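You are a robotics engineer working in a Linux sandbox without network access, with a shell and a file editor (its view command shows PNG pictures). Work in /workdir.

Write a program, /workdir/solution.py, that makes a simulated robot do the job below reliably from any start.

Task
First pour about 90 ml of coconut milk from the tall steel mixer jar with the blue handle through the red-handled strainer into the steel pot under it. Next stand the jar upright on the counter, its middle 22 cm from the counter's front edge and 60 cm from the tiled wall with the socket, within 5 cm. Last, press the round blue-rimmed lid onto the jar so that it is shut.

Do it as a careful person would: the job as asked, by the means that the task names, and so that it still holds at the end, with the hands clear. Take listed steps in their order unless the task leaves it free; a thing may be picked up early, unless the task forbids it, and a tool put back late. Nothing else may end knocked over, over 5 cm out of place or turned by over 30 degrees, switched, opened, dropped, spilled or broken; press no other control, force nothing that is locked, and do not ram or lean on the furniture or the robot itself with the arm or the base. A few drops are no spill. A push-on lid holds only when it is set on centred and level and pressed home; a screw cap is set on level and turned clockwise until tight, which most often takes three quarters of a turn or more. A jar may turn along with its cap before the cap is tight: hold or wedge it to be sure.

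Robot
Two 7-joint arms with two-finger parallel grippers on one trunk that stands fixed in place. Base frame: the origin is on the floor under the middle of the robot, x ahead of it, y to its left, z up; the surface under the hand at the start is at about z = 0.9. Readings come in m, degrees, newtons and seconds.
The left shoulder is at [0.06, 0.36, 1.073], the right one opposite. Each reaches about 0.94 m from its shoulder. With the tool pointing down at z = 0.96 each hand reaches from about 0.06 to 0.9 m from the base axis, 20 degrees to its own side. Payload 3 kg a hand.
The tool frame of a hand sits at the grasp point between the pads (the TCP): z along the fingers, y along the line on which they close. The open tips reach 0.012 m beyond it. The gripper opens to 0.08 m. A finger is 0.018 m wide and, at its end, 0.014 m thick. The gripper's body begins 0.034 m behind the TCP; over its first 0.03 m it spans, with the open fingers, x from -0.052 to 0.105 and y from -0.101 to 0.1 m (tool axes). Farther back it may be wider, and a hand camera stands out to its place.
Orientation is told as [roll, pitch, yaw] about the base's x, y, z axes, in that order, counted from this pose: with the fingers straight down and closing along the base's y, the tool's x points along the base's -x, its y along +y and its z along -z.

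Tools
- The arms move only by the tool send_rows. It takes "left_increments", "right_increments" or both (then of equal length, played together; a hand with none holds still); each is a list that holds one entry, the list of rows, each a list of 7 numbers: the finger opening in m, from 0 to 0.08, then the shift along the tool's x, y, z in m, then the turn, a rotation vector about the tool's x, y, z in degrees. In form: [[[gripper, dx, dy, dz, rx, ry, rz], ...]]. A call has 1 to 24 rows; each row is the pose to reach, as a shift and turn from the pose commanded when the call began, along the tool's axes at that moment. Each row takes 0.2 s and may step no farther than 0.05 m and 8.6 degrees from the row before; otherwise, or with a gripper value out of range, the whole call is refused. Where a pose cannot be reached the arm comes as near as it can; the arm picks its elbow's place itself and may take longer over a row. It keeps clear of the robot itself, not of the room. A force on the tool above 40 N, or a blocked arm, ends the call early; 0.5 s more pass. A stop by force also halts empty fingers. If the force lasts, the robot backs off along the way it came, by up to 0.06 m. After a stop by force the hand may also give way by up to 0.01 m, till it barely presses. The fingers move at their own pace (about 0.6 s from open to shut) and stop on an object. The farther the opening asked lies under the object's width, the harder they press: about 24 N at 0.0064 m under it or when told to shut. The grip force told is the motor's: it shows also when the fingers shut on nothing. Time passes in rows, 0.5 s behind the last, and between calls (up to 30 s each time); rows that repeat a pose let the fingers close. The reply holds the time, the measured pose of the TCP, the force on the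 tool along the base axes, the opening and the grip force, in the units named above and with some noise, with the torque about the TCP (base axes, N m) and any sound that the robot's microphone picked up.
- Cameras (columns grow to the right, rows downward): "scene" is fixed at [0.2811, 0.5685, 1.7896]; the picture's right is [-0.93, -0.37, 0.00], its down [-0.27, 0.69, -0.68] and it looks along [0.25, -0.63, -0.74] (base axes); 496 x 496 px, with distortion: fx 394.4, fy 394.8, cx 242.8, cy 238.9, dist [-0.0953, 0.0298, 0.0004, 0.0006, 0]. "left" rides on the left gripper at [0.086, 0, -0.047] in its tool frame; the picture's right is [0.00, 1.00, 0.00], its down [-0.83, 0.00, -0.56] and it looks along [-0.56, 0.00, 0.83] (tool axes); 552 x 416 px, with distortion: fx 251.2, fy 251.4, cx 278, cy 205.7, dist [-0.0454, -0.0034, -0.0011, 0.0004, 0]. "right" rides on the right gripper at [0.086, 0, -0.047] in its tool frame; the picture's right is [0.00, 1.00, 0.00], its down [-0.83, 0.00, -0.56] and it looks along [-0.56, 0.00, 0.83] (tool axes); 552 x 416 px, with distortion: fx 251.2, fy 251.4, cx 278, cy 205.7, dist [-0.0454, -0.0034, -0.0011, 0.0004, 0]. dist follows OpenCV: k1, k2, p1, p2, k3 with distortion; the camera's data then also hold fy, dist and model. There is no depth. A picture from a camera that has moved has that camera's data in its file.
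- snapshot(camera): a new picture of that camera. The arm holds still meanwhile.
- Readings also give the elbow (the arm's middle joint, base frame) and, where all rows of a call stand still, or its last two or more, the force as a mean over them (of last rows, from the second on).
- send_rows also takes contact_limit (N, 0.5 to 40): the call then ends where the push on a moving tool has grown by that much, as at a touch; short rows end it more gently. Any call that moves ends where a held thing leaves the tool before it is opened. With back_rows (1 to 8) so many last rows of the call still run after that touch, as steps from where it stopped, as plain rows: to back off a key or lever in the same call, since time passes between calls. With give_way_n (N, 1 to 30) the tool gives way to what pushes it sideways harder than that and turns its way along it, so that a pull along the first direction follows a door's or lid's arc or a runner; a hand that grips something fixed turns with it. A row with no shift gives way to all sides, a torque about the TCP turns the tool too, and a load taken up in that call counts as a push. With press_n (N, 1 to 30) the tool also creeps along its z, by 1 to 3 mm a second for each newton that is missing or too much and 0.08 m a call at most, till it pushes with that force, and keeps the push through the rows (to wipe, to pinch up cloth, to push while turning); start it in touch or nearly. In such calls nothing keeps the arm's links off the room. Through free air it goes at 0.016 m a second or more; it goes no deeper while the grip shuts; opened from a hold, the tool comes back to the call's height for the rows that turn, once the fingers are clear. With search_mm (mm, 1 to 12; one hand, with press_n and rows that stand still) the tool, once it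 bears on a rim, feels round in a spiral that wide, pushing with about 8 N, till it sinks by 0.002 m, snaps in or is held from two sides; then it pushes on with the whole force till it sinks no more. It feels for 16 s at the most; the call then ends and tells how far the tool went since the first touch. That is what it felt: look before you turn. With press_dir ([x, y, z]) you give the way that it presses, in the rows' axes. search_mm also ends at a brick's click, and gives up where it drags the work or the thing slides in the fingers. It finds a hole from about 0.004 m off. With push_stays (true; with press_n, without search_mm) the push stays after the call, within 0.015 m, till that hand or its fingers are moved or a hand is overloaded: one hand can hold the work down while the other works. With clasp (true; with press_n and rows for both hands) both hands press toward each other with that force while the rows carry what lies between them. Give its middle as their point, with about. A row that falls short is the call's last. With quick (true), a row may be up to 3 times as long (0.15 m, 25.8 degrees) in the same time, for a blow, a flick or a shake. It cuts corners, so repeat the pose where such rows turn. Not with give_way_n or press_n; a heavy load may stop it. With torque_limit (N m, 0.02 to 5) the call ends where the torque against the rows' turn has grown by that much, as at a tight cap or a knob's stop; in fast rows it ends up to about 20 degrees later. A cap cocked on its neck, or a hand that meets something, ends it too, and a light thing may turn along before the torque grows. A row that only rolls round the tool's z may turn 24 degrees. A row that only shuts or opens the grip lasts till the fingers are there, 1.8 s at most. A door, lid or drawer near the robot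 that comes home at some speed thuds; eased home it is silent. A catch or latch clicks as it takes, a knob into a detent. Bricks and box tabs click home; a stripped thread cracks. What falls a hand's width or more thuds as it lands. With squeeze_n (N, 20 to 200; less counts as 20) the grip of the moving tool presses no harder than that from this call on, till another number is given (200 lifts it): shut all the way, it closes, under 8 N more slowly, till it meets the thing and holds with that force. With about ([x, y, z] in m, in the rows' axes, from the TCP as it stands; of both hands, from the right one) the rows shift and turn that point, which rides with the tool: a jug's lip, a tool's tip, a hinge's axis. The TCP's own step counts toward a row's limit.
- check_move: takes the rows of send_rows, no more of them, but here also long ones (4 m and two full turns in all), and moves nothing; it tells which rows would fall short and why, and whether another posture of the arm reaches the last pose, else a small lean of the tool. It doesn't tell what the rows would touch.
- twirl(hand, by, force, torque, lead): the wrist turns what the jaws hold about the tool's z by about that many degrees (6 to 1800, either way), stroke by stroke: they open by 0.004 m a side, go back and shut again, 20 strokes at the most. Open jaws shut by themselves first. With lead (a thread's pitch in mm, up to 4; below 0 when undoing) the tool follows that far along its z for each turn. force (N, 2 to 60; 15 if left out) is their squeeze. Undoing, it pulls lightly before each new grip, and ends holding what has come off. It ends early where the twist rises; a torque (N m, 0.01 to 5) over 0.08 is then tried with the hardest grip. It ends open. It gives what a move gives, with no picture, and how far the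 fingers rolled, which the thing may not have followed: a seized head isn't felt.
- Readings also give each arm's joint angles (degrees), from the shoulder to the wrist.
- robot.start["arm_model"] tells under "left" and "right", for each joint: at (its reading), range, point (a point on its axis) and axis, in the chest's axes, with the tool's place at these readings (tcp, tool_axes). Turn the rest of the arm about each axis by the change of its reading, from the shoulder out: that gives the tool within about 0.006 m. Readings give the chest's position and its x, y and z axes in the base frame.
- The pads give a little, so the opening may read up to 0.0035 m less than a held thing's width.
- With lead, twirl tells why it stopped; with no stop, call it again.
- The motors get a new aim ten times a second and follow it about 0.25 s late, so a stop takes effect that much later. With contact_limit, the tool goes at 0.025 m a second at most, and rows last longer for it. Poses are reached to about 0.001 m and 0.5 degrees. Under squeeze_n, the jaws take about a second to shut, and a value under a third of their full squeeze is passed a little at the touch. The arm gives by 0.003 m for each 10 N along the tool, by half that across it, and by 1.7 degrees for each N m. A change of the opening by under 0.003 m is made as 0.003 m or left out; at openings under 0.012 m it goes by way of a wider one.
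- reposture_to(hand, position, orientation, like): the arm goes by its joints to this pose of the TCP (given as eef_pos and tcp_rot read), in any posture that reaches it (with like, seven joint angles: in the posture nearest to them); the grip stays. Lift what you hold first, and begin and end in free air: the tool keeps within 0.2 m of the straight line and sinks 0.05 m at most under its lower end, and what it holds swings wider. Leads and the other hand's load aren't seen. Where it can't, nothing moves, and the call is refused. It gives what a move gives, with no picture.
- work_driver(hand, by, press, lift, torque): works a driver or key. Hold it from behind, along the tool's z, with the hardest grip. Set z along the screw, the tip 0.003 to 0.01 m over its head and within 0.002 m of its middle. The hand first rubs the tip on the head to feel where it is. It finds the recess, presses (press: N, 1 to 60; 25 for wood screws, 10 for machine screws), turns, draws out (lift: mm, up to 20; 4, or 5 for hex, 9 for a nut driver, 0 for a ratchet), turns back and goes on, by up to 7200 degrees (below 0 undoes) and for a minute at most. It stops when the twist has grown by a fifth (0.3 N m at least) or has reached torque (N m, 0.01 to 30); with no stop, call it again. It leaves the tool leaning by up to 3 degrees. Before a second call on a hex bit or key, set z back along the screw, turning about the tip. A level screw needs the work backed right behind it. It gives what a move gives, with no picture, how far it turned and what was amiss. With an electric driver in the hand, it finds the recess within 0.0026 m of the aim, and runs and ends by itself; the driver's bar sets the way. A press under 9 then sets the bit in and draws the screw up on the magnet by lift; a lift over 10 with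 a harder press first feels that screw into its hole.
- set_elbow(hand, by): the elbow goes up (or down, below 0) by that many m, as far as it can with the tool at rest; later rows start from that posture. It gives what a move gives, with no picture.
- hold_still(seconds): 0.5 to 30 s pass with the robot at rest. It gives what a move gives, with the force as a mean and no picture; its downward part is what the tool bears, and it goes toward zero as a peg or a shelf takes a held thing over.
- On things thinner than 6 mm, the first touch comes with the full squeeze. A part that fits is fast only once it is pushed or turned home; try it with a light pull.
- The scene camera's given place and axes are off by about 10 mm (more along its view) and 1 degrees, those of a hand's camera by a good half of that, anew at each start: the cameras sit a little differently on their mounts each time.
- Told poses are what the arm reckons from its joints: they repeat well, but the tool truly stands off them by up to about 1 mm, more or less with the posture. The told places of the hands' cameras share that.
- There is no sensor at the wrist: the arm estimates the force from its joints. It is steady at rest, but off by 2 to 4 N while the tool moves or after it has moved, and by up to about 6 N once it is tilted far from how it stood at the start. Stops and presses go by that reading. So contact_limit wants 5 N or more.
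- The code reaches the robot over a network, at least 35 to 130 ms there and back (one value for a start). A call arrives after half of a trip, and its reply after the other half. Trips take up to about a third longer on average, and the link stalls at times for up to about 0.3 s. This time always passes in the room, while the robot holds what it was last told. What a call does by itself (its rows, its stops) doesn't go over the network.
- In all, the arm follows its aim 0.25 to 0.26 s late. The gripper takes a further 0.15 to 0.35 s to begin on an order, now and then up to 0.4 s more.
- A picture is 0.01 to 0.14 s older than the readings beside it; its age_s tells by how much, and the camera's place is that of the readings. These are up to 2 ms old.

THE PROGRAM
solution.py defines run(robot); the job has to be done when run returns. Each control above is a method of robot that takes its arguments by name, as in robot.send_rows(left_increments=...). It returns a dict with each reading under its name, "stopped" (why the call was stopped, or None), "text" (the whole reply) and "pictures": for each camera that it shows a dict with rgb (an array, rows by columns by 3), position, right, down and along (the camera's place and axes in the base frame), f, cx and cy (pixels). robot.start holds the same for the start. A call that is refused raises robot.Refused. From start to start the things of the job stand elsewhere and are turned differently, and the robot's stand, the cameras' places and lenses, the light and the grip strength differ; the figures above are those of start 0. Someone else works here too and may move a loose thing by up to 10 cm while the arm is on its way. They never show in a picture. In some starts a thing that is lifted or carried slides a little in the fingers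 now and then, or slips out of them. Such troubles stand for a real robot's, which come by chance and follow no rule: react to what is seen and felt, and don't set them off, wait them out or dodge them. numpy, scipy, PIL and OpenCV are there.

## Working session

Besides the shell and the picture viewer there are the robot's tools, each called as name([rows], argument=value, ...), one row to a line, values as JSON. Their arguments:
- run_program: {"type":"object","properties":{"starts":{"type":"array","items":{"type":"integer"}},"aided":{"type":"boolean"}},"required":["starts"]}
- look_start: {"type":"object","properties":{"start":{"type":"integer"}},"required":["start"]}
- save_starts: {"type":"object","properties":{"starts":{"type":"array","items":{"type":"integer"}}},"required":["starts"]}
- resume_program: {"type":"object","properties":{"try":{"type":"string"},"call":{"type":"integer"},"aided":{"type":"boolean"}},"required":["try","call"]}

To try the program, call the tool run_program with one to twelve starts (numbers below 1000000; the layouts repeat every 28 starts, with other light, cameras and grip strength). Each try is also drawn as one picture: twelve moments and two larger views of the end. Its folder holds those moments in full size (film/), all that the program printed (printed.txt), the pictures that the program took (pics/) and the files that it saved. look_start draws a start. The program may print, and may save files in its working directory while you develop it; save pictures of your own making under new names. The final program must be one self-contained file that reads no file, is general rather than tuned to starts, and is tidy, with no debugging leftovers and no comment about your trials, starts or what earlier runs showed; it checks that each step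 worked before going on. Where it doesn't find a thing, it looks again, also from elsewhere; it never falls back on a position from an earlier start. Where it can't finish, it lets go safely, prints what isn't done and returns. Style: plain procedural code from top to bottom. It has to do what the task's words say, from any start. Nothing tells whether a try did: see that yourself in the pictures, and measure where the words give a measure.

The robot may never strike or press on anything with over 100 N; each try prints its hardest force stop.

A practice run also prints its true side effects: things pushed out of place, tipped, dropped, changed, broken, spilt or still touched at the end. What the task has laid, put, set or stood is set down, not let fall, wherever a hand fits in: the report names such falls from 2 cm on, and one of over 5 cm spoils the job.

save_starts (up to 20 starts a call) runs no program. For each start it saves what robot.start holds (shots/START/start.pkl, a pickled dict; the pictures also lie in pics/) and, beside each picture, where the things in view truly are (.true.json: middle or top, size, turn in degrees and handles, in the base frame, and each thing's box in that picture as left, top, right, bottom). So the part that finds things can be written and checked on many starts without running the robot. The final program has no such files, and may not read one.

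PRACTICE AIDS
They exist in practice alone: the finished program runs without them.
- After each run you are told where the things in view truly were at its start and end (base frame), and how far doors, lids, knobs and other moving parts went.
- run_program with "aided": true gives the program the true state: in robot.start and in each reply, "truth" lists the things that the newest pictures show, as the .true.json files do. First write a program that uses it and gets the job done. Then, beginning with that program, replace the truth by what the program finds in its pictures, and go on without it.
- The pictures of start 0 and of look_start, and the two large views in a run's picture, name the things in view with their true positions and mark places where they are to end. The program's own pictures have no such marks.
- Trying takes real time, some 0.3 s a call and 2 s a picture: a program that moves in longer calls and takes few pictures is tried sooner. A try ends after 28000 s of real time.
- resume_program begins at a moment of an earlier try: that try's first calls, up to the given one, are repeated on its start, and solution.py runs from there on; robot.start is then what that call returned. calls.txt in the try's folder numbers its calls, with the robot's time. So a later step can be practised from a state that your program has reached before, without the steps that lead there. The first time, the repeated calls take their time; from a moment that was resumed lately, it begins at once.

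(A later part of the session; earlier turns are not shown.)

```bash
cd /workdir; ls; ls runs | tail -30; wc -l dev/*.py; cat dev/core.py
```

```text
dev
pics
runs
shots
solution.py
start0
010_start6
010_start8
011_start6
012_start12
012_start14
012_start19
012_start21
012_start3
012_start6
013_start6
014_start6
015_start6
016_start3
017_start14
018_start19
018_start3
019_start19
019_start2
019_start22
019_start26
019_start39
019_start7
020_start10
020_start13
020_start16
020_start19
020_start2
020_start21
020_start4
020_start9
   18 dev/cal.py
   32 dev/cam.py
  289 dev/core.py
   17 dev/data.py
   35 dev/debug.py
   24 dev/e1.py
   11 dev/e10.py
   14 dev/e11.py
   60 dev/e12.py
   26 dev/e2.py
   25 dev/e3.py
   19 dev/e4.py
   45 dev/e5.py
   19 dev/e6.py
   44 dev/e7.py
   24 dev/e8.py
   23 dev/e9.py
  193 dev/job.py
  258 dev/job2.py
   34 dev/kin.py
   30 dev/lev.py
   95 dev/lib0.py
   19 dev/plot.py
   12 dev/reach.py
   12 dev/sheet.py
   30 dev/surv.py
    8 dev/t1.py
    9 dev/t10.py
   29 dev/t2.py
   20 dev/t3.py
   10 dev/t4.py
    9 dev/t5.py
   22 dev/t6.py
   19 dev/t7.py
   18 dev/t8.py
   15 dev/t9.py
    8 dev/truth.py
   87 dev/vis.py
 1662 total
"""Strain coconut milk from the mixer jar into the pot, stand the jar on the counter and shut it.

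The right hand only measures the wall and then keeps out of the way. The left hand does the work.
Lengths are in m, angles in degrees, volumes in ml. A tool attitude is (yaw, pitch, roll).
"""
import cv2
import numpy as np
from scipy import ndimage
from scipy.optimize import least_squares
from scipy.spatial.transform import Rotation

# The job.
POUR_ML = 90.0
FROM_EDGE, FROM_WALL = 0.22, 0.60
HANDLE_TURNED, HANDLE_AT_GOAL = -110.0, 40.0

# The robot.
UP = np.array([0.0, 0.0, 1.0])
TCP = np.zeros(3)
HAND_CAMERA = np.array([0.086, 0.0, -0.047])
LEFT_SHOULDER = np.array([0.06, 0.36, 1.073])
FINGERS_DOWN = np.diag([-1.0, 1.0, -1.0])
OPEN, ON_JAR, SHUT = 0.08, 0.047, 0.0

# The things. Heights count from the counter.
COUNTER = 0.9
RIM_RADIUS, RIM_BEAD, RIM_HEIGHT = 0.0729, 0.0015, 0.2135
JAR_FLOOR, JAR_HEIGHT, FLOOR_RADIUS, JAR_TAPER = 0.0453, 0.215, 0.0577, 0.082
MILK_HEAD = 0.7
HANDLE_HEIGHT = 0.198
GRIP_RADIUS, GRIP_HEIGHT = 0.096, 0.183
STRIPE_RADIUS, STRIPE_TOP, HANDLE_HALF_WIDTH = 0.1113, 0.186, 0.017
LIP, FOOT = (-0.073, JAR_HEIGHT), (0.0, 0.0)
POT_RADIUS, POT_HEIGHT = 0.1, 0.1
LID_RADIUS, LID_INNER_RADIUS, LID_RING_HEIGHT = 0.078, 0.061, 0.012
KNOB_HEIGHT, LID_SEAT = 0.044, 0.207
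CLEAR_HEIGHT = 0.3

state = {}


class Trouble(Exception):
    """A step did not work."""


class Slipped(Trouble):
    """What the hand carried is no longer in it."""


# ---------------------------------------------------------------- moving

def heading(degrees):
    angle = np.radians(degrees)
    return np.stack([np.cos(angle), np.sin(angle), np.zeros_like(angle)], -1)


def at_height(place, height):
    return np.array([place[0], place[1], COUNTER + height])


def bearing_of(direction):
    return np.degrees(np.arctan2(direction[1], direction[0]))


def gap(a, b):
    return np.hypot(a[0] - b[0], a[1] - b[1])


def tool_axes(attitude):
    return Rotation.from_euler('ZYX', attitude, degrees=True).as_matrix() @ FINGERS_DOWN


def tool_pose(hand):
    """The TCP and the attitude, with the yaw in the range that the wrist can turn through."""
    roll, pitch, yaw = state['reading'][hand + '_tcp_rot']
    if hand == 'left' and yaw > 90:
        yaw -= 360
    return np.array(state['reading'][hand + '_eef_pos']), np.array([yaw, pitch, roll])


def send(robot, hand, rows, **options):
    state['reading'] = robot.send_rows(**{hand + '_increments': [rows]}, **options)
    return state['reading']


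def rest(robot, seconds=0.5):
    state['reading'] = robot.hold_still(seconds=seconds)
    return state['reading']


def set_fingers(robot, opening):
    state['opening']['left'] = opening
    return send(robot, 'left', [[opening, 0, 0, 0, 0, 0, 0]] * 5)['left_opening']


def glide(robot, hand, target, attitude, point=TCP, step=0.04, turn=7.0, **options):
    """Bring a point that rides with the tool straight to target. Tells why the way was cut short, if it was."""
    position, first = tool_pose(hand)
    start = position + tool_axes(first) @ point
    swing = np.linalg.norm(attitude - first)
    way = np.linalg.norm(target - start) + np.radians(swing) * np.linalg.norm(point)
    count = int(np.ceil(max(way / step, swing / turn, 1)))
    for shares in np.array_split(np.arange(1, count + 1) / count, int(np.ceil(count / 24))):
        position, now = tool_pose(hand)
        back = tool_axes(now).T
        rows = []
        for share in shares:
            axes = tool_axes(first + share * (attitude - first))
            shift = back @ (start + share * (target - start) - axes @ point - position)
            rotation = Rotation.from_matrix(back @ axes).as_rotvec(degrees=True)
            rows.append([state['opening'][hand], *shift.tolist(), *rotation.tolist()])
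        reply = send(robot, hand, rows, **options)
        if reply['stopped']:
            return reply['stopped']
    position, now = tool_pose(hand)
    if np.linalg.norm(position + tool_axes(now) @ point - target) > 0.015 or np.abs(now - attitude).max() > 5:
        return 'the pose is out of reach'
    return None


def move(robot, hand, target, attitude, **options):
    problem = glide(robot, hand, np.array(target, float), np.array(attitude, float), **options)
    if problem:
        raise Trouble(problem)


def clear_hand(robot):
    """Open the left fingers and take the hand straight up, above the jar."""
    set_fingers(robot, OPEN)
    position, attitude = tool_pose('left')
    glide(robot, 'left', at_height(position, max(position[2] - COUNTER, CLEAR_HEIGHT)), attitude, step=0.02)


# ---------------------------------------------------------------- pictures

def make_shot(picture, mount, hide_fingers):
    """A picture as layers of brightness, blueness and redness, with the camera's pose."""
    rgb = cv2.GaussianBlur(np.asarray(picture['rgb'], np.float32), (0, 0), 0.7) + 8
    rgb /= np.median(rgb / rgb.mean(2, keepdims=True), axis=(0, 1))
    if hide_fingers:
        rows, columns = np.indices(rgb.shape[:2])
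        rgb[(rows > picture['cy'] + 65) & (np.abs(columns - picture['cx']) > 70)] = np.nan
    red, green, blue = np.moveaxis(rgb, 2, 0)
    total = red + green + blue
    return {'lens': picture, 'mount': mount, 'place': np.array(picture['position'], float),
            'axes': np.array([picture['right'], picture['down'], picture['along']], float).T,
            'light': np.log(total), 'blue': (2 * blue - red - green) / total, 'red': 2 * (red - green) / total}


def snap(robot, hand, hide_fingers=True):
    picture = robot.snapshot(camera=hand)['pictures'][hand]
    return make_shot(picture, state['mount'][hand], hide_fingers and state['opening'][hand] == OPEN)


def look(robot, hand, eye, attitude):
    """A picture from that place of the camera, or from as near to it as the arm gets."""
    glide(robot, hand, np.array(eye, float), np.array(attitude, float), HAND_CAMERA)
    if state['reading']['stopped']:
        raise Trouble(state['reading']['stopped'])
    rest(robot)
    return snap(robot, hand)


def camera_pose(shot):
    """The camera's place and axes, corrected by how it sits on its mount (shift and rotation vector)."""
    shift, turn = shot['mount'][:3], Rotation.from_rotvec(shot['mount'][3:])
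    return shot['place'] + shot['axes'] @ shift, shot['axes'] @ turn.as_matrix()


def sample(shot, layer, points):
    """The layer's values where the points of the room show in the picture; NaN where they don't."""
    place, axes = camera_pose(shot)
    x, y, depth = np.moveaxis((points - place) @ axes, -1, 0)
    x, y = x / np.maximum(depth, 1e-3), y / np.maximum(depth, 1e-3)
    lens = shot['lens']
    k1, k2, p1, p2, k3 = lens['dist']
    r2 = x * x + y * y
    bend = 1 + r2 * (k1 + r2 * (k2 + r2 * k3))
    column = lens['cx'] + lens['f'] * (x * bend + 2 * p1 * x * y + p2 * (r2 + 2 * x * x))
    row = lens['cy'] + lens['fy'] * (y * bend + 2 * p2 * x * y + p1 * (r2 + 2 * y * y))
    return ndimage.map_coordinates(shot[layer], [row, np.where(r2 < 2.6, column, -9)], order=1, cval=np.nan)


def ring_candidates(shot, layer, height, edges, least):
    """Centres of level rings at that height, best first. An edge is (radius, 1 if the layer falls outwards, else -1)."""
    step = 0.002
    grid = np.stack(np.meshgrid(np.arange(0.1, 1.2, step), np.arange(-0.6, 0.8, step), [COUNTER + height],
                                indexing='ij'), -1)[:, :, 0]
    slope = np.nan_to_num(np.gradient(ndimage.gaussian_filter(sample(shot, layer, grid), 1.0)))
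    slope /= np.hypot(*slope) + 0.03
    offset = np.mgrid[-56:57, -56:57] * step
    distance = np.hypot(*offset) + 1e-9
    weight = 0
    for radius, sign in edges:
        band = np.exp(-0.5 * ((distance - radius) / 0.0025) ** 2)
        weight = weight - sign * band / band.sum() / len(edges)
    score = sum(cv2.filter2D(along, -1, weight * part / distance, borderType=cv2.BORDER_CONSTANT)
                for along, part in zip(slope, offset))
    peaks = np.nonzero((score == ndimage.maximum_filter(score, 21)) & (score > least))
    return grid[peaks][np.argsort(-score[peaks])]


def edge_rays(shot, layer, centre, radius, width, sign=1):
    """Camera rays to the steepest edge found within width of a level ring."""
    outwards = heading(np.arange(0.0, 360.0, 2.0))
    radii, step = np.linspace(radius - width, radius + width, 61, retstep=True)
    values = sample(shot, layer, centre + radii[:, None] * outwards[:, None])
    fall = -sign * ndimage.gaussian_filter1d(np.exp(values), 0.0005 / step, axis=1, order=1, mode='nearest')
    fall[np.isnan(fall).any(1)] = 0
    best = np.clip(fall.argmax(1), 1, len(radii) - 2)
    before, peak, after = (fall[np.arange(len(fall)), best + k] for k in (-1, 0, 1))
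    found = radii[best] + step * 0.5 * (before - after) / np.minimum(before - 2 * peak + after, -1e-9)
    clear = (peak > before) & (peak > after) & (peak > 0.25 * np.median(peak))
    place, axes = camera_pose(shot)
    return ((centre + found[:, None] * outwards - place) @ axes)[clear]


def ring_misses(shot, rays, centre, radius, bead=0.0):
    """By how much each ray misses the outline of a level ring that is rolled to a bead."""
    place, axes = camera_pose(shot)
    rays = rays @ axes.T
    slant = rays[:, :2] / rays[:, 2:]
    offset = place[:2] + slant * (centre[2] - place[2]) - centre[:2]
    distance = np.hypot(*offset.T)
    return distance - radius - bead * np.hypot(1, (slant * offset).sum(1) / distance)


def robust_fit(misses, guess, noise):
    return least_squares(misses, guess, loss='cauchy', f_scale=noise, x_scale=0.001)


def fit_rim(shot, rim):
    """The centre of the jar's rim from one picture, and how many points of its outline fit."""
    for width in (0.012, 0.006, 0.003):
        rays = edge_rays(shot, 'light', rim, RIM_RADIUS + RIM_BEAD, width)
        if len(rays) < 30:
            return rim, 0
        fit = robust_fit(lambda guess: ring_misses(shot, rays, guess, RIM_RADIUS, RIM_BEAD), rim, width / 8)
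        rim = fit.x
    return rim, np.sum(np.abs(fit.fun) < 0.001)


def handle_bearing(shots, layer, centre, inner, outer):
    """The direction in which a coloured level handle stands out from centre, and how clearly it shows."""
    angles = np.arange(0.0, 360.0, 0.5)
    points = centre + np.linspace(inner, outer, 8)[:, None, None] * heading(angles)
    colour = np.nan_to_num(np.fmin.reduce([sample(shot, layer, points) for shot in shots])).mean(0)
    broad = ndimage.uniform_filter1d(colour, 10, mode='wrap')
    best = ndimage.uniform_filter1d(colour, 36, mode='wrap').argmax()
    near = np.arange(best - 40, best + 41)
    weight = np.clip(2 * colour[near % len(angles)] / (broad.max() + 1e-9) - 0.5, 1e-9, 1)
    return np.average(near, weights=weight) * 0.5, broad.max()


# ---------------------------------------------------------------- finding things

def spot_jar(shot):
    return [centre for centre in ring_candidates(shot, 'light', RIM_HEIGHT, [(RIM_RADIUS + RIM_BEAD, 1)], 0.4)
            if handle_bearing([shot], 'blue', at_height(centre, HANDLE_HEIGHT), 0.09, 0.115)[1] > 0.3]


def spot_pot(shot):
    return [centre for centre in ring_candidates(shot, 'light', POT_HEIGHT, [(POT_RADIUS, 1)], 0.4)
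            if handle_bearing([shot], 'red', centre + 0.01 * UP, 0.14, 0.18)[1] > 0.5]


def spot_lid(shot):
    """The lid may lie on the counter or on the jar."""
    return [centre for base in (0.0, LID_SEAT) for centre in
            ring_candidates(shot, 'blue', base + LID_RING_HEIGHT, [(LID_RADIUS, 1), (LID_INNER_RADIUS, -1)], 0.35)]


def straight_edge(shot, origin, outwards, reach, half_length):
    """A straight border of the dark counter, sought outwards from origin: a point on it, its normal, its contrast."""
    along = np.linspace(-half_length, half_length, 80)

    def light(point, angle, offsets):
        return sample(shot, 'light', point + along[:, None] * heading(angle + 90) + offsets[:, None, None] * heading(angle))

    offsets, angles = np.arange(0.0, reach, 0.002), outwards + np.arange(-8.0, 8.1, 1.0)
    strips = np.array([light(origin, angle, offsets) for angle in angles])
    contrast = np.clip(np.nan_to_num(strips[:, 6:] - strips[:, :-6]), -0.9, 0.9).mean(2)
    which, where = np.unravel_index(contrast.argmax(), contrast.shape)
    point, angle = origin + offsets[where + 3] * heading(angles[which]), angles[which]
    offsets = np.arange(-0.016, 0.016, 0.0005)
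    rise = np.nan_to_num(ndimage.gaussian_filter1d(light(point, angle, offsets), 3, axis=0, order=1, mode='nearest'))
    found, weight = offsets[rise.argmax(0)], rise.max(0) > 0.5 * np.median(rise.max(0))
    shift, slope = robust_fit(lambda line: weight * (line[0] + line[1] * along - found), np.zeros(2), 0.001).x
    return point + shift * heading(angle), heading(angle - np.degrees(slope)), contrast.max()
```

```bash
cd /workdir; cat dev/job.py; cat dev/job2.py
```

```text
def find(robot, spot, name, hint=None):
    """Look for a thing from one lookout after the other, and confirm it with a second look from above it."""
    lookouts = [((0.33, 0.10, 1.42), (0, 15, -5)), ((0.45, 0.20, 1.42), (-15, 0, 0)),
                ((0.35, -0.05, 1.42), (0, 20, 0)), ((0.40, 0.35, 1.42), (0, 20, 0)), ((0.45, 0.05, 1.44), (-90, 20, 0))]
    candidates = [] if hint is None else [hint]
    while candidates or lookouts:
        if not candidates:
            candidates = spot(look(robot, 'left', *lookouts.pop(0)))[:3]
            continue
        guess = candidates.pop(0)
        back = np.clip(gap(guess, LEFT_SHOULDER) - 0.47, 0.03, 0.4)
        yaw = np.clip(bearing_of(guess - LEFT_SHOULDER), -45, 30)
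        eye = at_height(guess - back * heading(yaw), 0.45)
        for centre in spot(look(robot, 'left', eye, (yaw, 22 - 80 * back, 0))):
            if gap(centre, guess) < (0.12 if guess is hint else 0.025):
                return centre
    raise Trouble('the %s is nowhere to be seen' % name)


def park_by_wall(robot):
    """Measure the wall with the right camera and leave that arm there, under the wall cupboard."""
    move(robot, 'right', (0.42, tool_pose('right')[0][1], 1.19), (0, 0, 0))
    for y in (-0.27, -0.36, -0.42):
        shot = look(robot, 'right', (0.33, y, 1.24), (0, 12, -22))
        foot, normal, contrast = straight_edge(shot, np.array([0.45, -0.45, COUNTER]), -90, 0.5, 0.15)
        if contrast > 0.45:
            break
    else:
        raise Trouble('the tiled wall is nowhere to be seen')
    shot = look(robot, 'right', (0.30, foot[1] + 0.22, 1.22), (0, 12, -8))
    closer = straight_edge(shot, foot - 0.06 * normal - (0.07, 0, 0), -90, 0.12, 0.1)
    move(robot, 'right', (0.32, foot[1] + 0.2, 1.13), (0, 0, 0))
    return closer[:2] if closer[2] > 0.45 else (foot, normal)


def find_goal(robot, wall):
    """The place on the counter at the asked distances from the front edge and the wall."""
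    for y in (0.45, 0.55, 0.3):
        shot = look(robot, 'left', (0.36, y, 1.38), (0, 18, 5))
        edge, normal, contrast = straight_edge(shot, np.array([0.45, y + 0.13, COUNTER]), 180, 0.4, 0.14)
        if contrast > 0.45:
            normals = np.array([normal[:2], wall[1][:2]])
            return at_height(np.linalg.solve(normals, [normal @ edge - FROM_EDGE, wall[1] @ wall[0] - FROM_WALL]), 0)
    raise Trouble("the counter's front edge is nowhere to be seen")


# ---------------------------------------------------------------- the jar

def inner_radius(height):
    return FLOOR_RADIUS + JAR_TAPER * (height - JAR_FLOOR)


def milk_level(shots, rims):
    """The height of the milk, from how its outline shifts against the rim between the pictures."""
    heights = np.arange(JAR_FLOOR - 0.002, 0.14, 0.001)
    outwards = heading(np.arange(0.0, 360.0, 4.0))
    contrast = 0
    for shot, rim in zip(shots, rims):
        centres = rim + (heights - RIM_HEIGHT)[:, None, None] * UP
        inside, outside = (sample(shot, 'light', centres + (inner_radius(heights)[:, None, None] + by) * outwards)
                           for by in (-0.0012, 0.0012))
        contrast = contrast + np.clip(np.nan_to_num(outside - inside), -0.1, 0.1).mean(1)
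    height = heights[contrast.argmax()]
    guess = np.array([height, inner_radius(height), 0.0, 0.0])

    def centre(shot, rim, values):
        return rim + (values[0] - RIM_HEIGHT) * UP + shot['axes'][:, :2] @ values[2:]

    for width in (0.004, 0.0025, 0.002):
        edges = [edge_rays(shot, 'light', centre(shot, rim, guess), guess[1], width, -1) for shot, rim in zip(shots, rims)]
        guess = robust_fit(lambda values: np.concatenate(
            [ring_misses(shot, rays, centre(shot, rim, values), values[1]) for shot, rim, rays in zip(shots, rims, edges)]),
            guess, 0.0003).x
    return guess[0]


def measure_jar(shots, rim):
    """Fit the rim's place and the camera's mount to pictures from several sides. None if they don't agree."""
    def misses(values, edges):
        return [ring_misses(dict(shot, mount=values[2:]), rays, at_height(values, RIM_HEIGHT), RIM_RADIUS, RIM_BEAD)
                for shot, rays in zip(shots, edges)]

    values = np.r_[rim[:2], state['mount']['left']]
    for width in (0.024, 0.016, 0.008, 0.004, 0.003):
        edges = [edge_rays(shot, 'light', rim, RIM_RADIUS + RIM_BEAD, width) for shot in shots]
        values = robust_fit(lambda guess: np.concatenate([*misses(guess, edges), 0.05 * guess[2:]]), values, width / 6).x
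        rim, shots = at_height(values, RIM_HEIGHT), [dict(shot, mount=values[2:]) for shot in shots]
    bearing, clearness = handle_bearing(shots, 'blue', at_height(rim, HANDLE_HEIGHT), 0.09, 0.115)
    fitting = min(np.sum(np.abs(miss) < 0.001) for miss in misses(values, edges))
    if fitting < 45 or clearness < 0.25 or np.abs(values[2:5]).max() > 0.02:
        return None
    state['mount']['left'] = values[2:]
    return {'rim': rim, 'bearing': bearing, 'level': milk_level(shots, [fit_rim(shot, rim)[0] for shot in shots])}


def locate_jar(robot, hint=None):
    """Find the jar and look into it from four sides, with the wrist on the side of the shoulder."""
    for _ in range(4):
        hint = find(robot, spot_jar, 'jar', hint)
        home = bearing_of(LEFT_SHOULDER - hint) % 360 - 360
        move(robot, 'left', at_height(hint, 0.4) + 0.1 * heading(home), (home + 70, 24, 0), point=HAND_CAMERA)
        shots = []
        for yaw, side in ((home + 70, -1), (home + 70, 1), (home - 10, 1), (home - 10, -1)):
            eye = at_height(hint, 0.335) + 0.055 * side * heading(yaw + 90) - 0.01 * heading(yaw)
            shots.append(look(robot, 'left', eye, (yaw, 24, 0)))
        jar = measure_jar(shots, hint)
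        if jar:
            return jar
    raise Trouble('the jar could not be measured')


def read_stripe(robot, side):
    """The lean of the grey stripe on the held handle, and the place of its upper end, in the tool's y-z plane."""
    shot = dict(snap(robot, 'left', hide_fingers=False), **state['camera on tool'])
    across, down = np.arange(-0.02, 0.06, 0.00025), np.arange(-0.025, 0.14, 0.0005)
    grid = np.stack(np.meshgrid([HANDLE_HALF_WIDTH], side * across, down, indexing='ij'), -1)[0]
    blue = np.nan_to_num(sample(shot, 'blue', grid))
    stripe = np.minimum(np.roll(blue, 22, 0), np.roll(blue, -22, 0)) - blue
    labels, count = ndimage.label(stripe > 0.2)
    if count == 0:
        return None
    weight = stripe * (labels == np.bincount(labels[labels > 0]).argmax())
    rows = np.flatnonzero(weight.any(0))
    if len(rows) < 100:
        return None
    middle = rows[6:-30]
    line = np.polyfit(down[middle], across @ weight[:, middle] / weight[:, middle].sum(0), 1)
    return np.degrees(np.arctan(line[0])), np.array([np.polyval(line, down[rows[0]]), down[rows[0]]])


def jar_point(hold, radial, height):
    """A point of the held jar in the tool's frame; radial counts towards the handle."""
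    cos, sin = np.cos(np.radians(hold['lean'])), np.sin(np.radians(hold['lean']))
    y, z = hold['stripe'] + np.array([[cos, sin], [-sin, cos]]) @ (radial - STRIPE_RADIUS, STRIPE_TOP - height)
    return np.array([0.0, hold['side'] * y, z])


def check_hold(robot, hold):
    """Bring hold up to date with how the jar sits in the fingers now."""
    if state['reading']['left_opening'] < 0.052 or 'left the tool' in str(state['reading']['stopped']):
        raise Slipped('the jar has left the fingers')
    seen = read_stripe(robot, hold['side'])
    if seen:
        hold['lean'], hold['stripe'] = seen[0] - hold['upright'], seen[1]


def carry(robot, hold, point, target, bearing, tilt, step=0.025, turn=4.0, **options):
    """Bring a point of the held jar to target, the handle's side towards bearing and the jar tilted away from it."""
    attitude = np.array([bearing - 90 * hold['side'], 0, hold['side'] * (tilt - hold['lean'])])
    problem = glide(robot, 'left', target, attitude, jar_point(hold, *point), step, turn, **options)
    check_hold(robot, hold)
    return problem


def take_jar(robot, jar):
    """Grip the jar from above, one finger inside the rim and one behind the handle, and lift it a little.

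    Where the wrist can't turn far enough for the handle, the fingers swap sides. None if the jar wasn't got."""
    bearing = (jar['bearing'] + 155) % 360 - 155
    side = 1 if bearing < 150 else -1
    bearing -= 360 * (side < 0)
    attitude = np.array([bearing - 90 * side, 0, 0])
    grip = at_height(jar['rim'], GRIP_HEIGHT) + GRIP_RADIUS * heading(bearing)
    clear_hand(robot)
    glide(robot, 'left', grip + 0.1 * UP, attitude)
    rest(robot)
    rim, fitting = fit_rim(snap(robot, 'left'), jar['rim'])
    if fitting < 45 or gap(rim, jar['rim']) > 0.005:
        return None
    move(robot, 'left', grip + 0.05 * UP, attitude, step=0.02)
    if glide(robot, 'left', grip, attitude, step=0.01, contact_limit=10):
        return None
    rest(robot)
    seen = read_stripe(robot, side)
    if not seen or gap(seen[1], (STRIPE_RADIUS - GRIP_RADIUS, GRIP_HEIGHT - STRIPE_TOP)) > 0.008:
        return None
    lean = -side * tool_pose('left')[1][2]
    hold = {'side': side, 'bearing': bearing, 'upright': seen[0] - lean, 'lean': lean, 'stripe': seen[1]}
    if not 0.052 < set_fingers(robot, ON_JAR) < 0.063:
        return None
    carry(robot, hold, FOOT, at_height(jar['rim'], 0.03), bearing, 0, step=0.005)
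    return hold


def put_jar(robot, hold, place, bearing):
    """Bring the held jar over place and set it down upright."""
    problem = carry(robot, hold, FOOT, at_height(place, 0.12), bearing, 0)
    if problem:
        raise Trouble(problem)
    carry(robot, hold, FOOT, at_height(place, 0.02), bearing, 0, step=0.015)
    carry(robot, hold, FOOT, at_height(place, -0.008), bearing, 0, step=0.003, contact_limit=9)


def shift_jar(robot, jar, goal, on_the_way=None):
    """Take the jar and stand it at the goal, after doing on_the_way(hold). Returns the jar as it is seen then.

    A jar that had to be taken with the fingers swapped is only turned on the spot, ready for the next grip."""
    place = jar['rim']
    try:
        hold = take_jar(robot, jar)
        if hold:
            carry(robot, hold, FOOT, at_height(place, 0.12), hold['bearing'], 0)
            if hold['side'] < 0:
                put_jar(robot, hold, place, HANDLE_TURNED)
            else:
                if on_the_way:
                    on_the_way(hold)
                place = goal
                put_jar(robot, hold, goal, HANDLE_AT_GOAL)
    except Slipped:
        pass
    clear_hand(robot)
    return locate_jar(robot, at_height(place, RIM_HEIGHT))


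def stand_jar(robot, jar, goal):
    for _ in range(5):
        if gap(jar['rim'], goal) < 0.015:
            return jar
        jar = shift_jar(robot, jar, goal)
    raise Trouble('the jar would not stand at its place')


# ---------------------------------------------------------------- pouring

def volume_at_level(level):
    low, high = FLOOR_RADIUS, inner_radius(level)
    return 1e6 * np.pi * (level - JAR_FLOOR) * (low * low + low * high + high * high) / 3


def tilt_that_keeps(volume):
    """The tilt at which the milk's surface is level with the lip when that much is left in the jar."""
    tilts = np.arange(86.0, 40.0, -0.1)
    angles = np.radians(tilts)[:, None]
    heights, step = np.linspace(JAR_FLOOR, JAR_HEIGHT, 400, retstep=True)
    radii = inner_radius(heights)
    depths = np.clip(radii - radii[-1] + (JAR_HEIGHT - heights) / np.tan(angles), 0, 2 * radii)
    arcs = np.arccos(1 - depths / radii)
    kept = 1e6 * step * (radii ** 2 * (arcs - np.sin(arcs) * np.cos(arcs))).sum(1)
    return np.interp(volume, kept, tilts) + MILK_HEAD


def jar_tilt(hold):
    return np.degrees(np.arccos(-tool_axes(tool_pose('left')[1] + (0, 0, hold['lean']))[2, 2]))


def tilt_to(robot, hold, goal):
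    """Creep up to that tilt about the lip and stay till the milk has run out, whatever the jar does in the fingers."""
    settled = 0
    for _ in range(30):
        rest(robot, 4.0 if settled else 0.5)
        check_hold(robot, hold)
        missing = goal - jar_tilt(hold)
        if missing > 0.25:
            by = min(missing * 0.7, 3.0)
            count = int(np.ceil(by / 0.3))
            rows = [[ON_JAR, 0, 0, 0, -by * (k + 1) / count, 0, 0] for k in range(count)]
            if send(robot, 'left', rows, about=jar_point(hold, *LIP).tolist())['stopped']:
                return False
            settled = 0
        elif settled == 3:
            return True
        else:
            settled += 1
    return False


def pour(robot, hold, pot, full):
    """Carry the jar to the pot, pour, and bring it back out. False if the pour wasn't completed."""
    onset = tilt_that_keeps(full)
    steep = min(onset - 7, 70)
    sag = JAR_HEIGHT * np.cos(np.radians(steep + 4))

    def stations(centre):
        bearing = bearing_of(centre - LEFT_SHOULDER)
        return [(at_height(centre - back * heading(bearing), height), bearing, tilt) for back, height, tilt in (
            (0.36, 0.325, 30), (0.2, 0.17 + sag, steep - 2), (0.018, 0.14 + sag, steep), (0.018, 0.11 + sag, onset - 4))]

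    if carry(robot, hold, LIP, *stations(pot)[0]):
        return False
    rest(robot)
    rings = [ring for ring in ring_candidates(snap(robot, 'left'), 'light', POT_HEIGHT, [(POT_RADIUS, 1)], 0.35)
             if gap(ring, pot) < 0.13]
    if not rings:
        return False
    passed, poured = [], False
    for station in stations(rings[0]):
        if carry(robot, hold, LIP, *station):
            break
        passed.append(station)
    else:
        poured = tilt_to(robot, hold, tilt_that_keeps(full - POUR_ML))
        carry(robot, hold, LIP, *passed.pop(), turn=2)
        rest(robot, 2.0)
    for station in reversed(passed):
        carry(robot, hold, LIP, *station)
    return poured


def strain_milk(robot, jar, goal):
    """Pour the asked amount and set the jar down.

    The level before gives the tilt. The level after is a rough check, as the outline of shallow milk is blurred;
    in doubt the same tilt is held once more, which can't pour too much."""
    full = volume_at_level(jar['level'])
    pours = []
    for _ in range(6):
        pot = find(robot, spot_pot, 'pot with the strainer')
        jar = shift_jar(robot, jar, goal, lambda hold: pours.append(pour(robot, hold, pot, full)))
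        gone = full - volume_at_level(jar['level'])
        if sum(pours) > (0 if gone > 0.6 * POUR_ML else 1):
            return jar
    raise Trouble('the jar could not be tilted over the strainer')


# ---------------------------------------------------------------- the lid

def fit_lid(shot, centre):
    """The centre and the lean (a rotation) of the lid's ring, from close by. None if it isn't there."""
    def levelled(values):
        back = Rotation.from_rotvec([*values[3:], 0]).inv().as_matrix()
        return dict(shot, place=back @ (shot['place'] - values[:3]), axes=back @ shot['axes'])

    values = np.r_[centre, 0, 0]
    for width in (0.02, 0.012, 0.006, 0.003):
        rays = edge_rays(levelled(values), 'blue', np.zeros(3), LID_RADIUS, width)
        if len(rays) < 30:
            return None
        fit = robust_fit(lambda guess: ring_misses(levelled(guess), rays, np.zeros(3), LID_RADIUS), values, width / 8)
        values = fit.x
    if np.sum(np.abs(fit.fun) < 0.001) < 60:
        return None
    return values[:3], Rotation.from_rotvec([*values[3:], 0])


def take_lid(robot, lid):
    """Grip the lid by its knob and lift it a little. Tells where it lay, or None if it wasn't got."""
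    attitude = np.array([-45.0, 0, 0])
    for above in (max(CLEAR_HEIGHT + COUNTER - lid[2], 0.1), 0.075):
        move(robot, 'left', lid + above * UP, attitude, step=0.03)
        rest(robot)
        seen = fit_lid(snap(robot, 'left'), lid)
        if seen is None or gap(seen[0], lid) > 0.02:
            return None
        lid = np.r_[seen[0][:2], lid[2]]
    knob = seen[0] + (KNOB_HEIGHT - LID_RING_HEIGHT) * UP
    if glide(robot, 'left', knob, attitude, step=0.005, contact_limit=8):
        return None
    if not 0.028 < set_fingers(robot, SHUT) < 0.04:
        return None
    glide(robot, 'left', knob + 0.03 * UP, attitude, step=0.006)
    return lid


def held_lid(robot):
    """The centre of the lid's ring in the tool's frame, and the attitude that brings the lid level."""
    if rest(robot)['left_opening'] < 0.015:
        raise Slipped('the lid has left the fingers')
    position, attitude = tool_pose('left')
    axes = tool_axes(attitude)
    expected = position + axes @ (0, 0, KNOB_HEIGHT - LID_RING_HEIGHT)
    centre, lean = fit_lid(snap(robot, 'left'), expected) or (expected, Rotation.identity())
    level = lean.inv() * Rotation.from_euler('ZYX', attitude, degrees=True)
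    return axes.T @ (centre - position), level.as_euler('ZYX', degrees=True)


def bring_lid(robot, place, base, **options):
    """Bring the held lid level to place, its underside at that height. Tells at what height that ended up."""
    centre, attitude = held_lid(robot)
    glide(robot, 'left', at_height(place, base + LID_RING_HEIGHT), attitude, centre, **options)
    position, attitude = tool_pose('left')
    return (position + tool_axes(attitude) @ centre)[2] - LID_RING_HEIGHT - COUNTER


def snapped():
    return 'snap' in str(state['reading'].get('heard'))


def seat_lid(robot, rim):
    """Set the held lid into the jar's mouth and push it down, harder and harder, till it is heard to snap."""
    bring_lid(robot, rim, LID_SEAT + 0.05, step=0.03)
    bring_lid(robot, rim, LID_SEAT + 0.018, step=0.01)
    base = bring_lid(robot, rim, LID_SEAT - 0.008, step=0.002, contact_limit=6)
    if state['reading']['stopped'] and abs(base - LID_SEAT) < 0.006:
        down = (tool_axes(tool_pose('left')[1]).T @ -UP).tolist()
        for force in (12, 22, 30):
            if not snapped():
                send(robot, 'left', [[SHUT, 0, 0, 0, 0, 0, 0]] * 10, press_n=force, press_dir=down)
    return snapped()


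def shut_jar(robot, jar, goal):
    lid, free = None, None
    for attempt in range(6):
        lid = find(robot, spot_lid, 'lid', lid)
        if lid[2] < COUNTER + LID_SEAT:
            free = lid
            if attempt:
                jar = stand_jar(robot, locate_jar(robot, jar['rim']), goal)
        shut = False
        try:
            if take_lid(robot, lid) is not None:
                bring_lid(robot, lid, LID_SEAT + 0.05, step=0.03)
                shut = seat_lid(robot, jar['rim'])
                if not shut:
                    bring_lid(robot, jar['rim'], LID_SEAT + 0.05, step=0.01)
                    bring_lid(robot, free, LID_SEAT + 0.05, step=0.03)
                    bring_lid(robot, free, -0.005, step=0.005, contact_limit=8)
        except Slipped:
            pass
        clear_hand(robot)
        if shut:
            lid = find(robot, spot_lid, 'lid', jar['rim'])
            if lid[2] > COUNTER + LID_SEAT and gap(lid, goal) < 0.025:
                return
            raise Trouble('the shut jar is not seen at its place')
    raise Trouble('the lid would not snap on')


# ---------------------------------------------------------------- the job

def let_go(robot):
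    """Lower whatever is held till it stands on something, then open the fingers and take the hand away."""
    position, attitude = tool_pose('left')
    if state['reading']['left_opening'] > state['opening']['left'] + 0.005:
        glide(robot, 'left', position, attitude * (1, 0, 0), turn=3)
        glide(robot, 'left', at_height(position, 0.03), attitude * (1, 0, 0), step=0.005, contact_limit=9)
    clear_hand(robot)


def run(robot):
    state.update(reading=robot.start, opening={'left': OPEN, 'right': OPEN},
                 mount={'left': np.zeros(6), 'right': np.zeros(6)})
    position, attitude = tool_pose('left')
    shot, back = make_shot(robot.start['pictures']['left'], np.zeros(6), False), tool_axes(attitude).T
    state['camera on tool'] = {'place': back @ (shot['place'] - position), 'axes': back @ shot['axes']}
    to_do = ['pouring the milk', 'standing the jar at its place', 'shutting the jar']
    try:
        wall = park_by_wall(robot)
        jar = locate_jar(robot)
        goal = find_goal(robot, wall) - 0.01 * heading(HANDLE_AT_GOAL)
        jar = strain_milk(robot, jar, goal)
        to_do.pop(0)
        jar = stand_jar(robot, jar, goal)
        to_do.pop(0)
        shut_jar(robot, jar, goal)
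    except (Trouble, robot.Refused) as trouble:
        print('Not done: %s (%s).' % (', '.join(to_do), trouble))
        let_go(robot)
```

```bash
cd /workdir; cat dev/debug.py; cat dev/cal.py; cat runs/020_start2/log.txt
```

```text
# ================================================================ development overlay
import pickle as _pickle
_LOG = open('log.txt', 'w')
def _note(*a):
    print(*a, file=_LOG, flush=True)
def _r(x, n=4):
    if isinstance(x, dict): return {k: _r(v, n) for k, v in x.items()}
    if isinstance(x, (list, tuple)): return [_r(v, n) for v in x]
    if isinstance(x, Rotation): return _r(x.as_rotvec(degrees=True), 1)
    if isinstance(x, (np.ndarray, float, np.floating)): return np.round(x, n).tolist()
    return x
def _wrap(name, show=None):
    inner = globals()[name]
    def outer(*a, **k):
        try:
            out = inner(*a, **k)
        except Exception as e:
            _note('%.0f' % state['reading'].get('t', 0), name, 'RAISED', repr(e)); raise
        if show is not False:
            extra = show(out, *a, **k) if show else _r(out)
            if extra is not ...: _note('%.0f' % state['reading'].get('t', 0), name, extra)
        return out
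    globals()[name] = outer
_wrap('send', lambda out, robot, hand, rows, **k: (out['stopped'], out.get('heard'), out[hand + '_eef_pos'], out['left_opening'], list(k)) if out['stopped'] or out.get('heard') or 'press_n' in k else ...)
_wrap('rest', lambda out, *a: out.get('heard') or ...)
_wrap('glide', lambda out, robot, hand, target, attitude, *a, **k: (out, _r(target), _r(attitude, 1), _r(tool_pose(hand), 3), state['reading'][hand + '_joint angles']) if out == 'the pose is out of reach' else ...)
_wrap('find', lambda out, robot, spot, name, hint=None: (name, _r(out)))
_wrap('measure_jar', lambda out, *a: (_r(out, 5), _r(1000 * state['mount']['left'], 1)))
_wrap('read_stripe', lambda out, *a: out and (round(float(out[0]), 2), _r(1000 * out[1], 1), state['reading']['left_opening'], _r(tool_pose('left')[1], 1)))
_wrap('tilt_to', lambda out, robot, hold, goal: (out, 'goal %.2f got %.2f' % (goal, jar_tilt(hold)), _r(hold, 3), state['reading']['left_joint angles']))
_wrap('fit_rim', lambda out, shot, centre: (_r(1000 * (out[0] - centre), 1), int(out[1])) if shot['place'][2] > 1.1 and shot['axes'][2, 2] > -0.9 else ...)
for _name in ('park_by_wall', 'find_goal', 'take_jar', 'pour', 'put_jar', 'fit_lid', 'take_lid', 'held_lid', 'bring_lid', 'seat_lid'):
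    _wrap(_name)


def strain_milk(robot, jar, goal):
    out = ['%.2f' % (1000 * jar['level'])]
    full = volume_at_level(jar['level'])
    real = tilt_to
    for angle in tilt_that_keeps(full) + np.array([0.7, 1.5, 2.3]):
        got = []
        def fixed(robot, hold, goal):
            ok = real(robot, hold, angle); got.append(jar_tilt(hold)); return ok
        globals()['tilt_to'] = fixed
        for _ in range(4):
            pot = find(robot, spot_pot, 'pot with the strainer')
            jar = shift_jar(robot, jar, goal, lambda hold: pour(robot, hold, pot, full))
            if got: break
        out.append('%s:%.2f' % (_r(got, 2), 1000 * jar['level']))
    print(*out)
    return jar
10 park_by_wall [[0.3794, -0.7055, 0.9], [0.0098, -1.0, 0.0]]
16 find ('jar', [0.43, 0.022, 1.1135])
32 measure_jar ({'rim': [0.4371, 0.01713, 1.1135], 'bearing': 251.43371, 'level': 0.05863}, [1.4, 5.8, -3.4, -8.3, -3.3, 2.4])
41 find_goal [0.4293, -0.105, 0.9]
48 find ('pot with the strainer', [0.812, 0.16, 1.0])
59 fit_rim ([-0.0, 0.7, -0.5], 109)
64 read_stripe (-0.0, [15.2, -2.0], 0.0799, [-198.6, -0.1, -0.2])
68 read_stripe (0.86, [19.5, 0.5], 0.0571, [-198.5, -0.1, -0.2])
68 take_jar {'side': 1, 'bearing': -108.5663, 'upright': -0.2018, 'lean': 1.0592, 'stripe': [0.0195, 0.0005]}
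70 read_stripe (1.64, [19.3, 0.5], 0.0571, [-198.4, -0.2, -1.2])
76 read_stripe (4.25, [18.7, 7.0], 0.0566, [-104.7, -0.3, 27.8])
78 read_stripe (4.33, [18.7, 7.0], 0.0566, [-104.7, 0.0, 25.9])
82 read_stripe (3.63, [18.9, 7.0], 0.0566, [-104.8, -0.2, 62.7])
85 read_stripe (-0.11, [19.0, 12.5], 0.0564, [-104.6, 0.1, 66.3])
87 read_stripe (0.01, [18.9, 12.5], 0.0564, [-104.7, 0.0, 72.8])
88 read_stripe (-0.01, [18.9, 12.5], 0.0564, [-104.7, 0.0, 72.8])
92 read_stripe (0.08, [18.9, 12.5], 0.0564, [-104.6, -0.1, 75.8])
95 read_stripe (0.1, [18.9, 12.5], 0.0564, [-105.1, -0.1, 76.8])
97 read_stripe (0.1, [18.9, 12.5], 0.0564, [-105.1, -0.1, 77.4])
102 read_stripe (0.1, [18.9, 12.5], 0.0564, [-105.1, -0.1, 77.4])
106 read_stripe (0.1, [18.9, 12.5], 0.0564, [-105.1, -0.1, 77.4])
111 read_stripe (0.1, [18.9, 12.5], 0.0564, [-105.1, -0.1, 77.4])
111 tilt_to (True, 'goal 77.51 got 77.70', {'side': 1, 'bearing': -108.566, 'upright': -0.202, 'lean': 0.303, 'stripe': [0.019, 0.013]}, [27.2, 29.8, -23.9, 89.4, -34.9, -19.6, -47.0])
114 read_stripe (-0.02, [18.9, 12.5], 0.0564, [-104.5, 0.2, 72.4])
117 read_stripe (-0.11, [18.9, 12.5], 0.0564, [-104.8, -0.1, 69.6])
121 read_stripe (-0.2, [19.0, 12.5], 0.0564, [-104.6, -0.1, 67.9])
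126 read_stripe (0.12, [18.8, 12.5], 0.0564, [-104.8, 0.0, 29.8])
126 pour True
132 read_stripe (1.25, [19.1, 12.5], 0.0562, [-50.1, 0.2, -0.5])
134 read_stripe (1.64, [19.2, 12.5], 0.0562, [-50.0, -0.5, -1.2])
137 send ("stopped in row 11 (left hand): the force on the tool changed by as much as was asked; the commanded pose now lies on the row's line, as far along as the tool got", None, [0.4929, -0.0527, 1.0982], 0.0562, ['contact_limit'])
137 read_stripe (1.68, [19.2, 12.5], 0.0562, [-50.0, 0.0, -2.1])
137 put_jar None
144 find ('jar', [0.418, -0.114, 1.1135])
160 measure_jar ({'rim': [0.42097, -0.11355, 1.1135], 'bearing': 40.16366, 'level': 0.05877}, [1.7, 5.9, -3.3, -6.4, -3.6, 1.7])
173 find ('pot with the strainer', [0.81, 0.16, 1.0])
179 fit_rim ([-2.5, -2.2, -1.7], 84)
184 read_stripe (-0.31, [17.7, -1.5], 0.0799, [-49.5, 0.0, 0.0])
188 read_stripe (0.98, [19.9, 0.0], 0.0574, [-49.6, -0.1, 0.4])
188 take_jar {'side': 1, 'bearing': 40.1637, 'upright': -0.3114, 'lean': 1.2958, 'stripe': [0.0199, 0.0]}
190 read_stripe (1.5, [19.7, 0.0], 0.0571, [-50.0, -0.2, -1.4])
196 read_stripe (1.41, [19.5, 0.0], 0.0571, [-104.7, 0.3, 27.9])
199 read_stripe (1.46, [19.4, 0.0], 0.0571, [-104.7, 0.1, 28.2])
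203 read_stripe (-0.52, [19.2, 13.0], 0.0564, [-104.8, 0.0, 66.0])
206 read_stripe (-0.51, [19.2, 13.0], 0.0564, [-104.6, 0.1, 69.8])
207 read_stripe (-0.41, [19.2, 13.0], 0.0564, [-104.7, -0.2, 73.3])
208 read_stripe (-0.42, [19.2, 13.0], 0.0564, [-104.7, -0.2, 73.3])
212 read_stripe (-0.34, [19.2, 13.0], 0.0564, [-105.0, -0.1, 76.5])
215 read_stripe (-0.32, [19.2, 13.0], 0.0564, [-104.9, -0.1, 77.5])
217 read_stripe (-0.31, [19.2, 13.0], 0.0564, [-104.9, -0.1, 77.9])
219 read_stripe (-0.33, [19.2, 13.0], 0.0564, [-104.8, -0.1, 78.4])
224 read_stripe (-0.34, [19.2, 13.0], 0.0564, [-104.8, -0.1, 78.4])
229 read_stripe (-0.34, [19.2, 13.0], 0.0564, [-104.8, -0.1, 78.4])
234 read_stripe (-0.34, [19.2, 13.0], 0.0564, [-104.8, -0.1, 78.4])
234 tilt_to (True, 'goal 78.31 got 78.37', {'side': 1, 'bearing': 40.164, 'upright': -0.311, 'lean': -0.033, 'stripe': [0.019, 0.013]}, [22.8, 28.3, -14.3, 93.0, -17.2, -20.4, -68.0])
235 read_stripe (-0.47, [19.2, 13.0], 0.0564, [-104.7, -0.1, 73.2])
240 read_stripe (-0.51, [19.2, 13.0], 0.0564, [-104.9, 0.0, 69.8])
243 read_stripe (-0.54, [19.2, 13.0], 0.0564, [-104.8, 0.3, 67.8])
246 read_stripe (-0.32, [19.0, 13.0], 0.0564, [-104.9, -0.2, 31.2])
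246 pour True
253 read_stripe (0.92, [19.4, 13.0], 0.0562, [-50.1, 0.1, -0.4])
256 read_stripe (1.17, [19.4, 13.0], 0.0562, [-49.6, -0.1, -0.9])
258 send ("stopped in row 11 (left hand): the force on the tool changed by as much as was asked; the commanded pose now lies on the row's line, as far along as the tool got", None, [0.4937, -0.0517, 1.0989], 0.0562, ['contact_limit'])
258 read_stripe (1.22, [19.4, 13.0], 0.0562, [-50.0, 0.1, -1.7])
258 put_jar None
265 find ('jar', [0.418, -0.112, 1.1135])
281 measure_jar ({'rim': [0.42124, -0.11342, 1.1135], 'bearing': 39.95648, 'level': 0.0566}, [1.9, 6.0, -3.3, -5.2, -3.8, 2.2])
294 find ('pot with the strainer', [0.81, 0.16, 1.0])
301 fit_rim ([-2.4, -1.6, -1.8], 85)
306 read_stripe (-0.36, [17.8, -1.0], 0.0799, [-50.3, 0.2, -0.1])
310 read_stripe (2.18, [19.7, 15.0], 0.0559, [-49.8, -0.1, 0.4])
310 take_jar {'side': 1, 'bearing': 39.9565, 'upright': -0.4574, 'lean': 2.6346, 'stripe': [0.0197, 0.015]}
312 read_stripe (2.51, [19.6, 15.0], 0.0559, [-50.0, 0.0, -2.6])
319 read_stripe (3.98, [19.4, 19.0], 0.0557, [-105.0, 0.3, 26.6])
321 read_stripe (3.98, [19.4, 19.0], 0.0557, [-105.0, -0.1, 25.8])
324 read_stripe (2.74, [19.5, 19.5], 0.0557, [-104.9, 0.0, 62.4])
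328 read_stripe (-0.4, [18.9, 22.5], 0.0554, [-104.8, 0.0, 67.3])
329 read_stripe (-0.7, [18.8, 22.5], 0.0554, [-104.6, 0.0, 72.9])
330 read_stripe (-0.73, [18.8, 22.5], 0.0554, [-104.6, 0.0, 72.9])
335 tilt_to RAISED Slipped('the jar has left the fingers')
335 pour RAISED Slipped('the jar has left the fingers')
356 find ('jar', [0.716, 0.188, 1.1135])
372 measure_jar (None, [1.9, 6.0, -3.3, -5.2, -3.8, 2.2])
392 find ('jar', [0.718, 0.188, 1.1135])
407 measure_jar (None, [1.9, 6.0, -3.3, -5.2, -3.8, 2.2])
428 find ('jar', [0.716, 0.186, 1.1135])
445 measure_jar (None, [1.9, 6.0, -3.3, -5.2, -3.8, 2.2])
465 find ('jar', [0.718, 0.188, 1.1135])
481 measure_jar (None, [1.9, 6.0, -3.3, -5.2, -3.8, 2.2])
```

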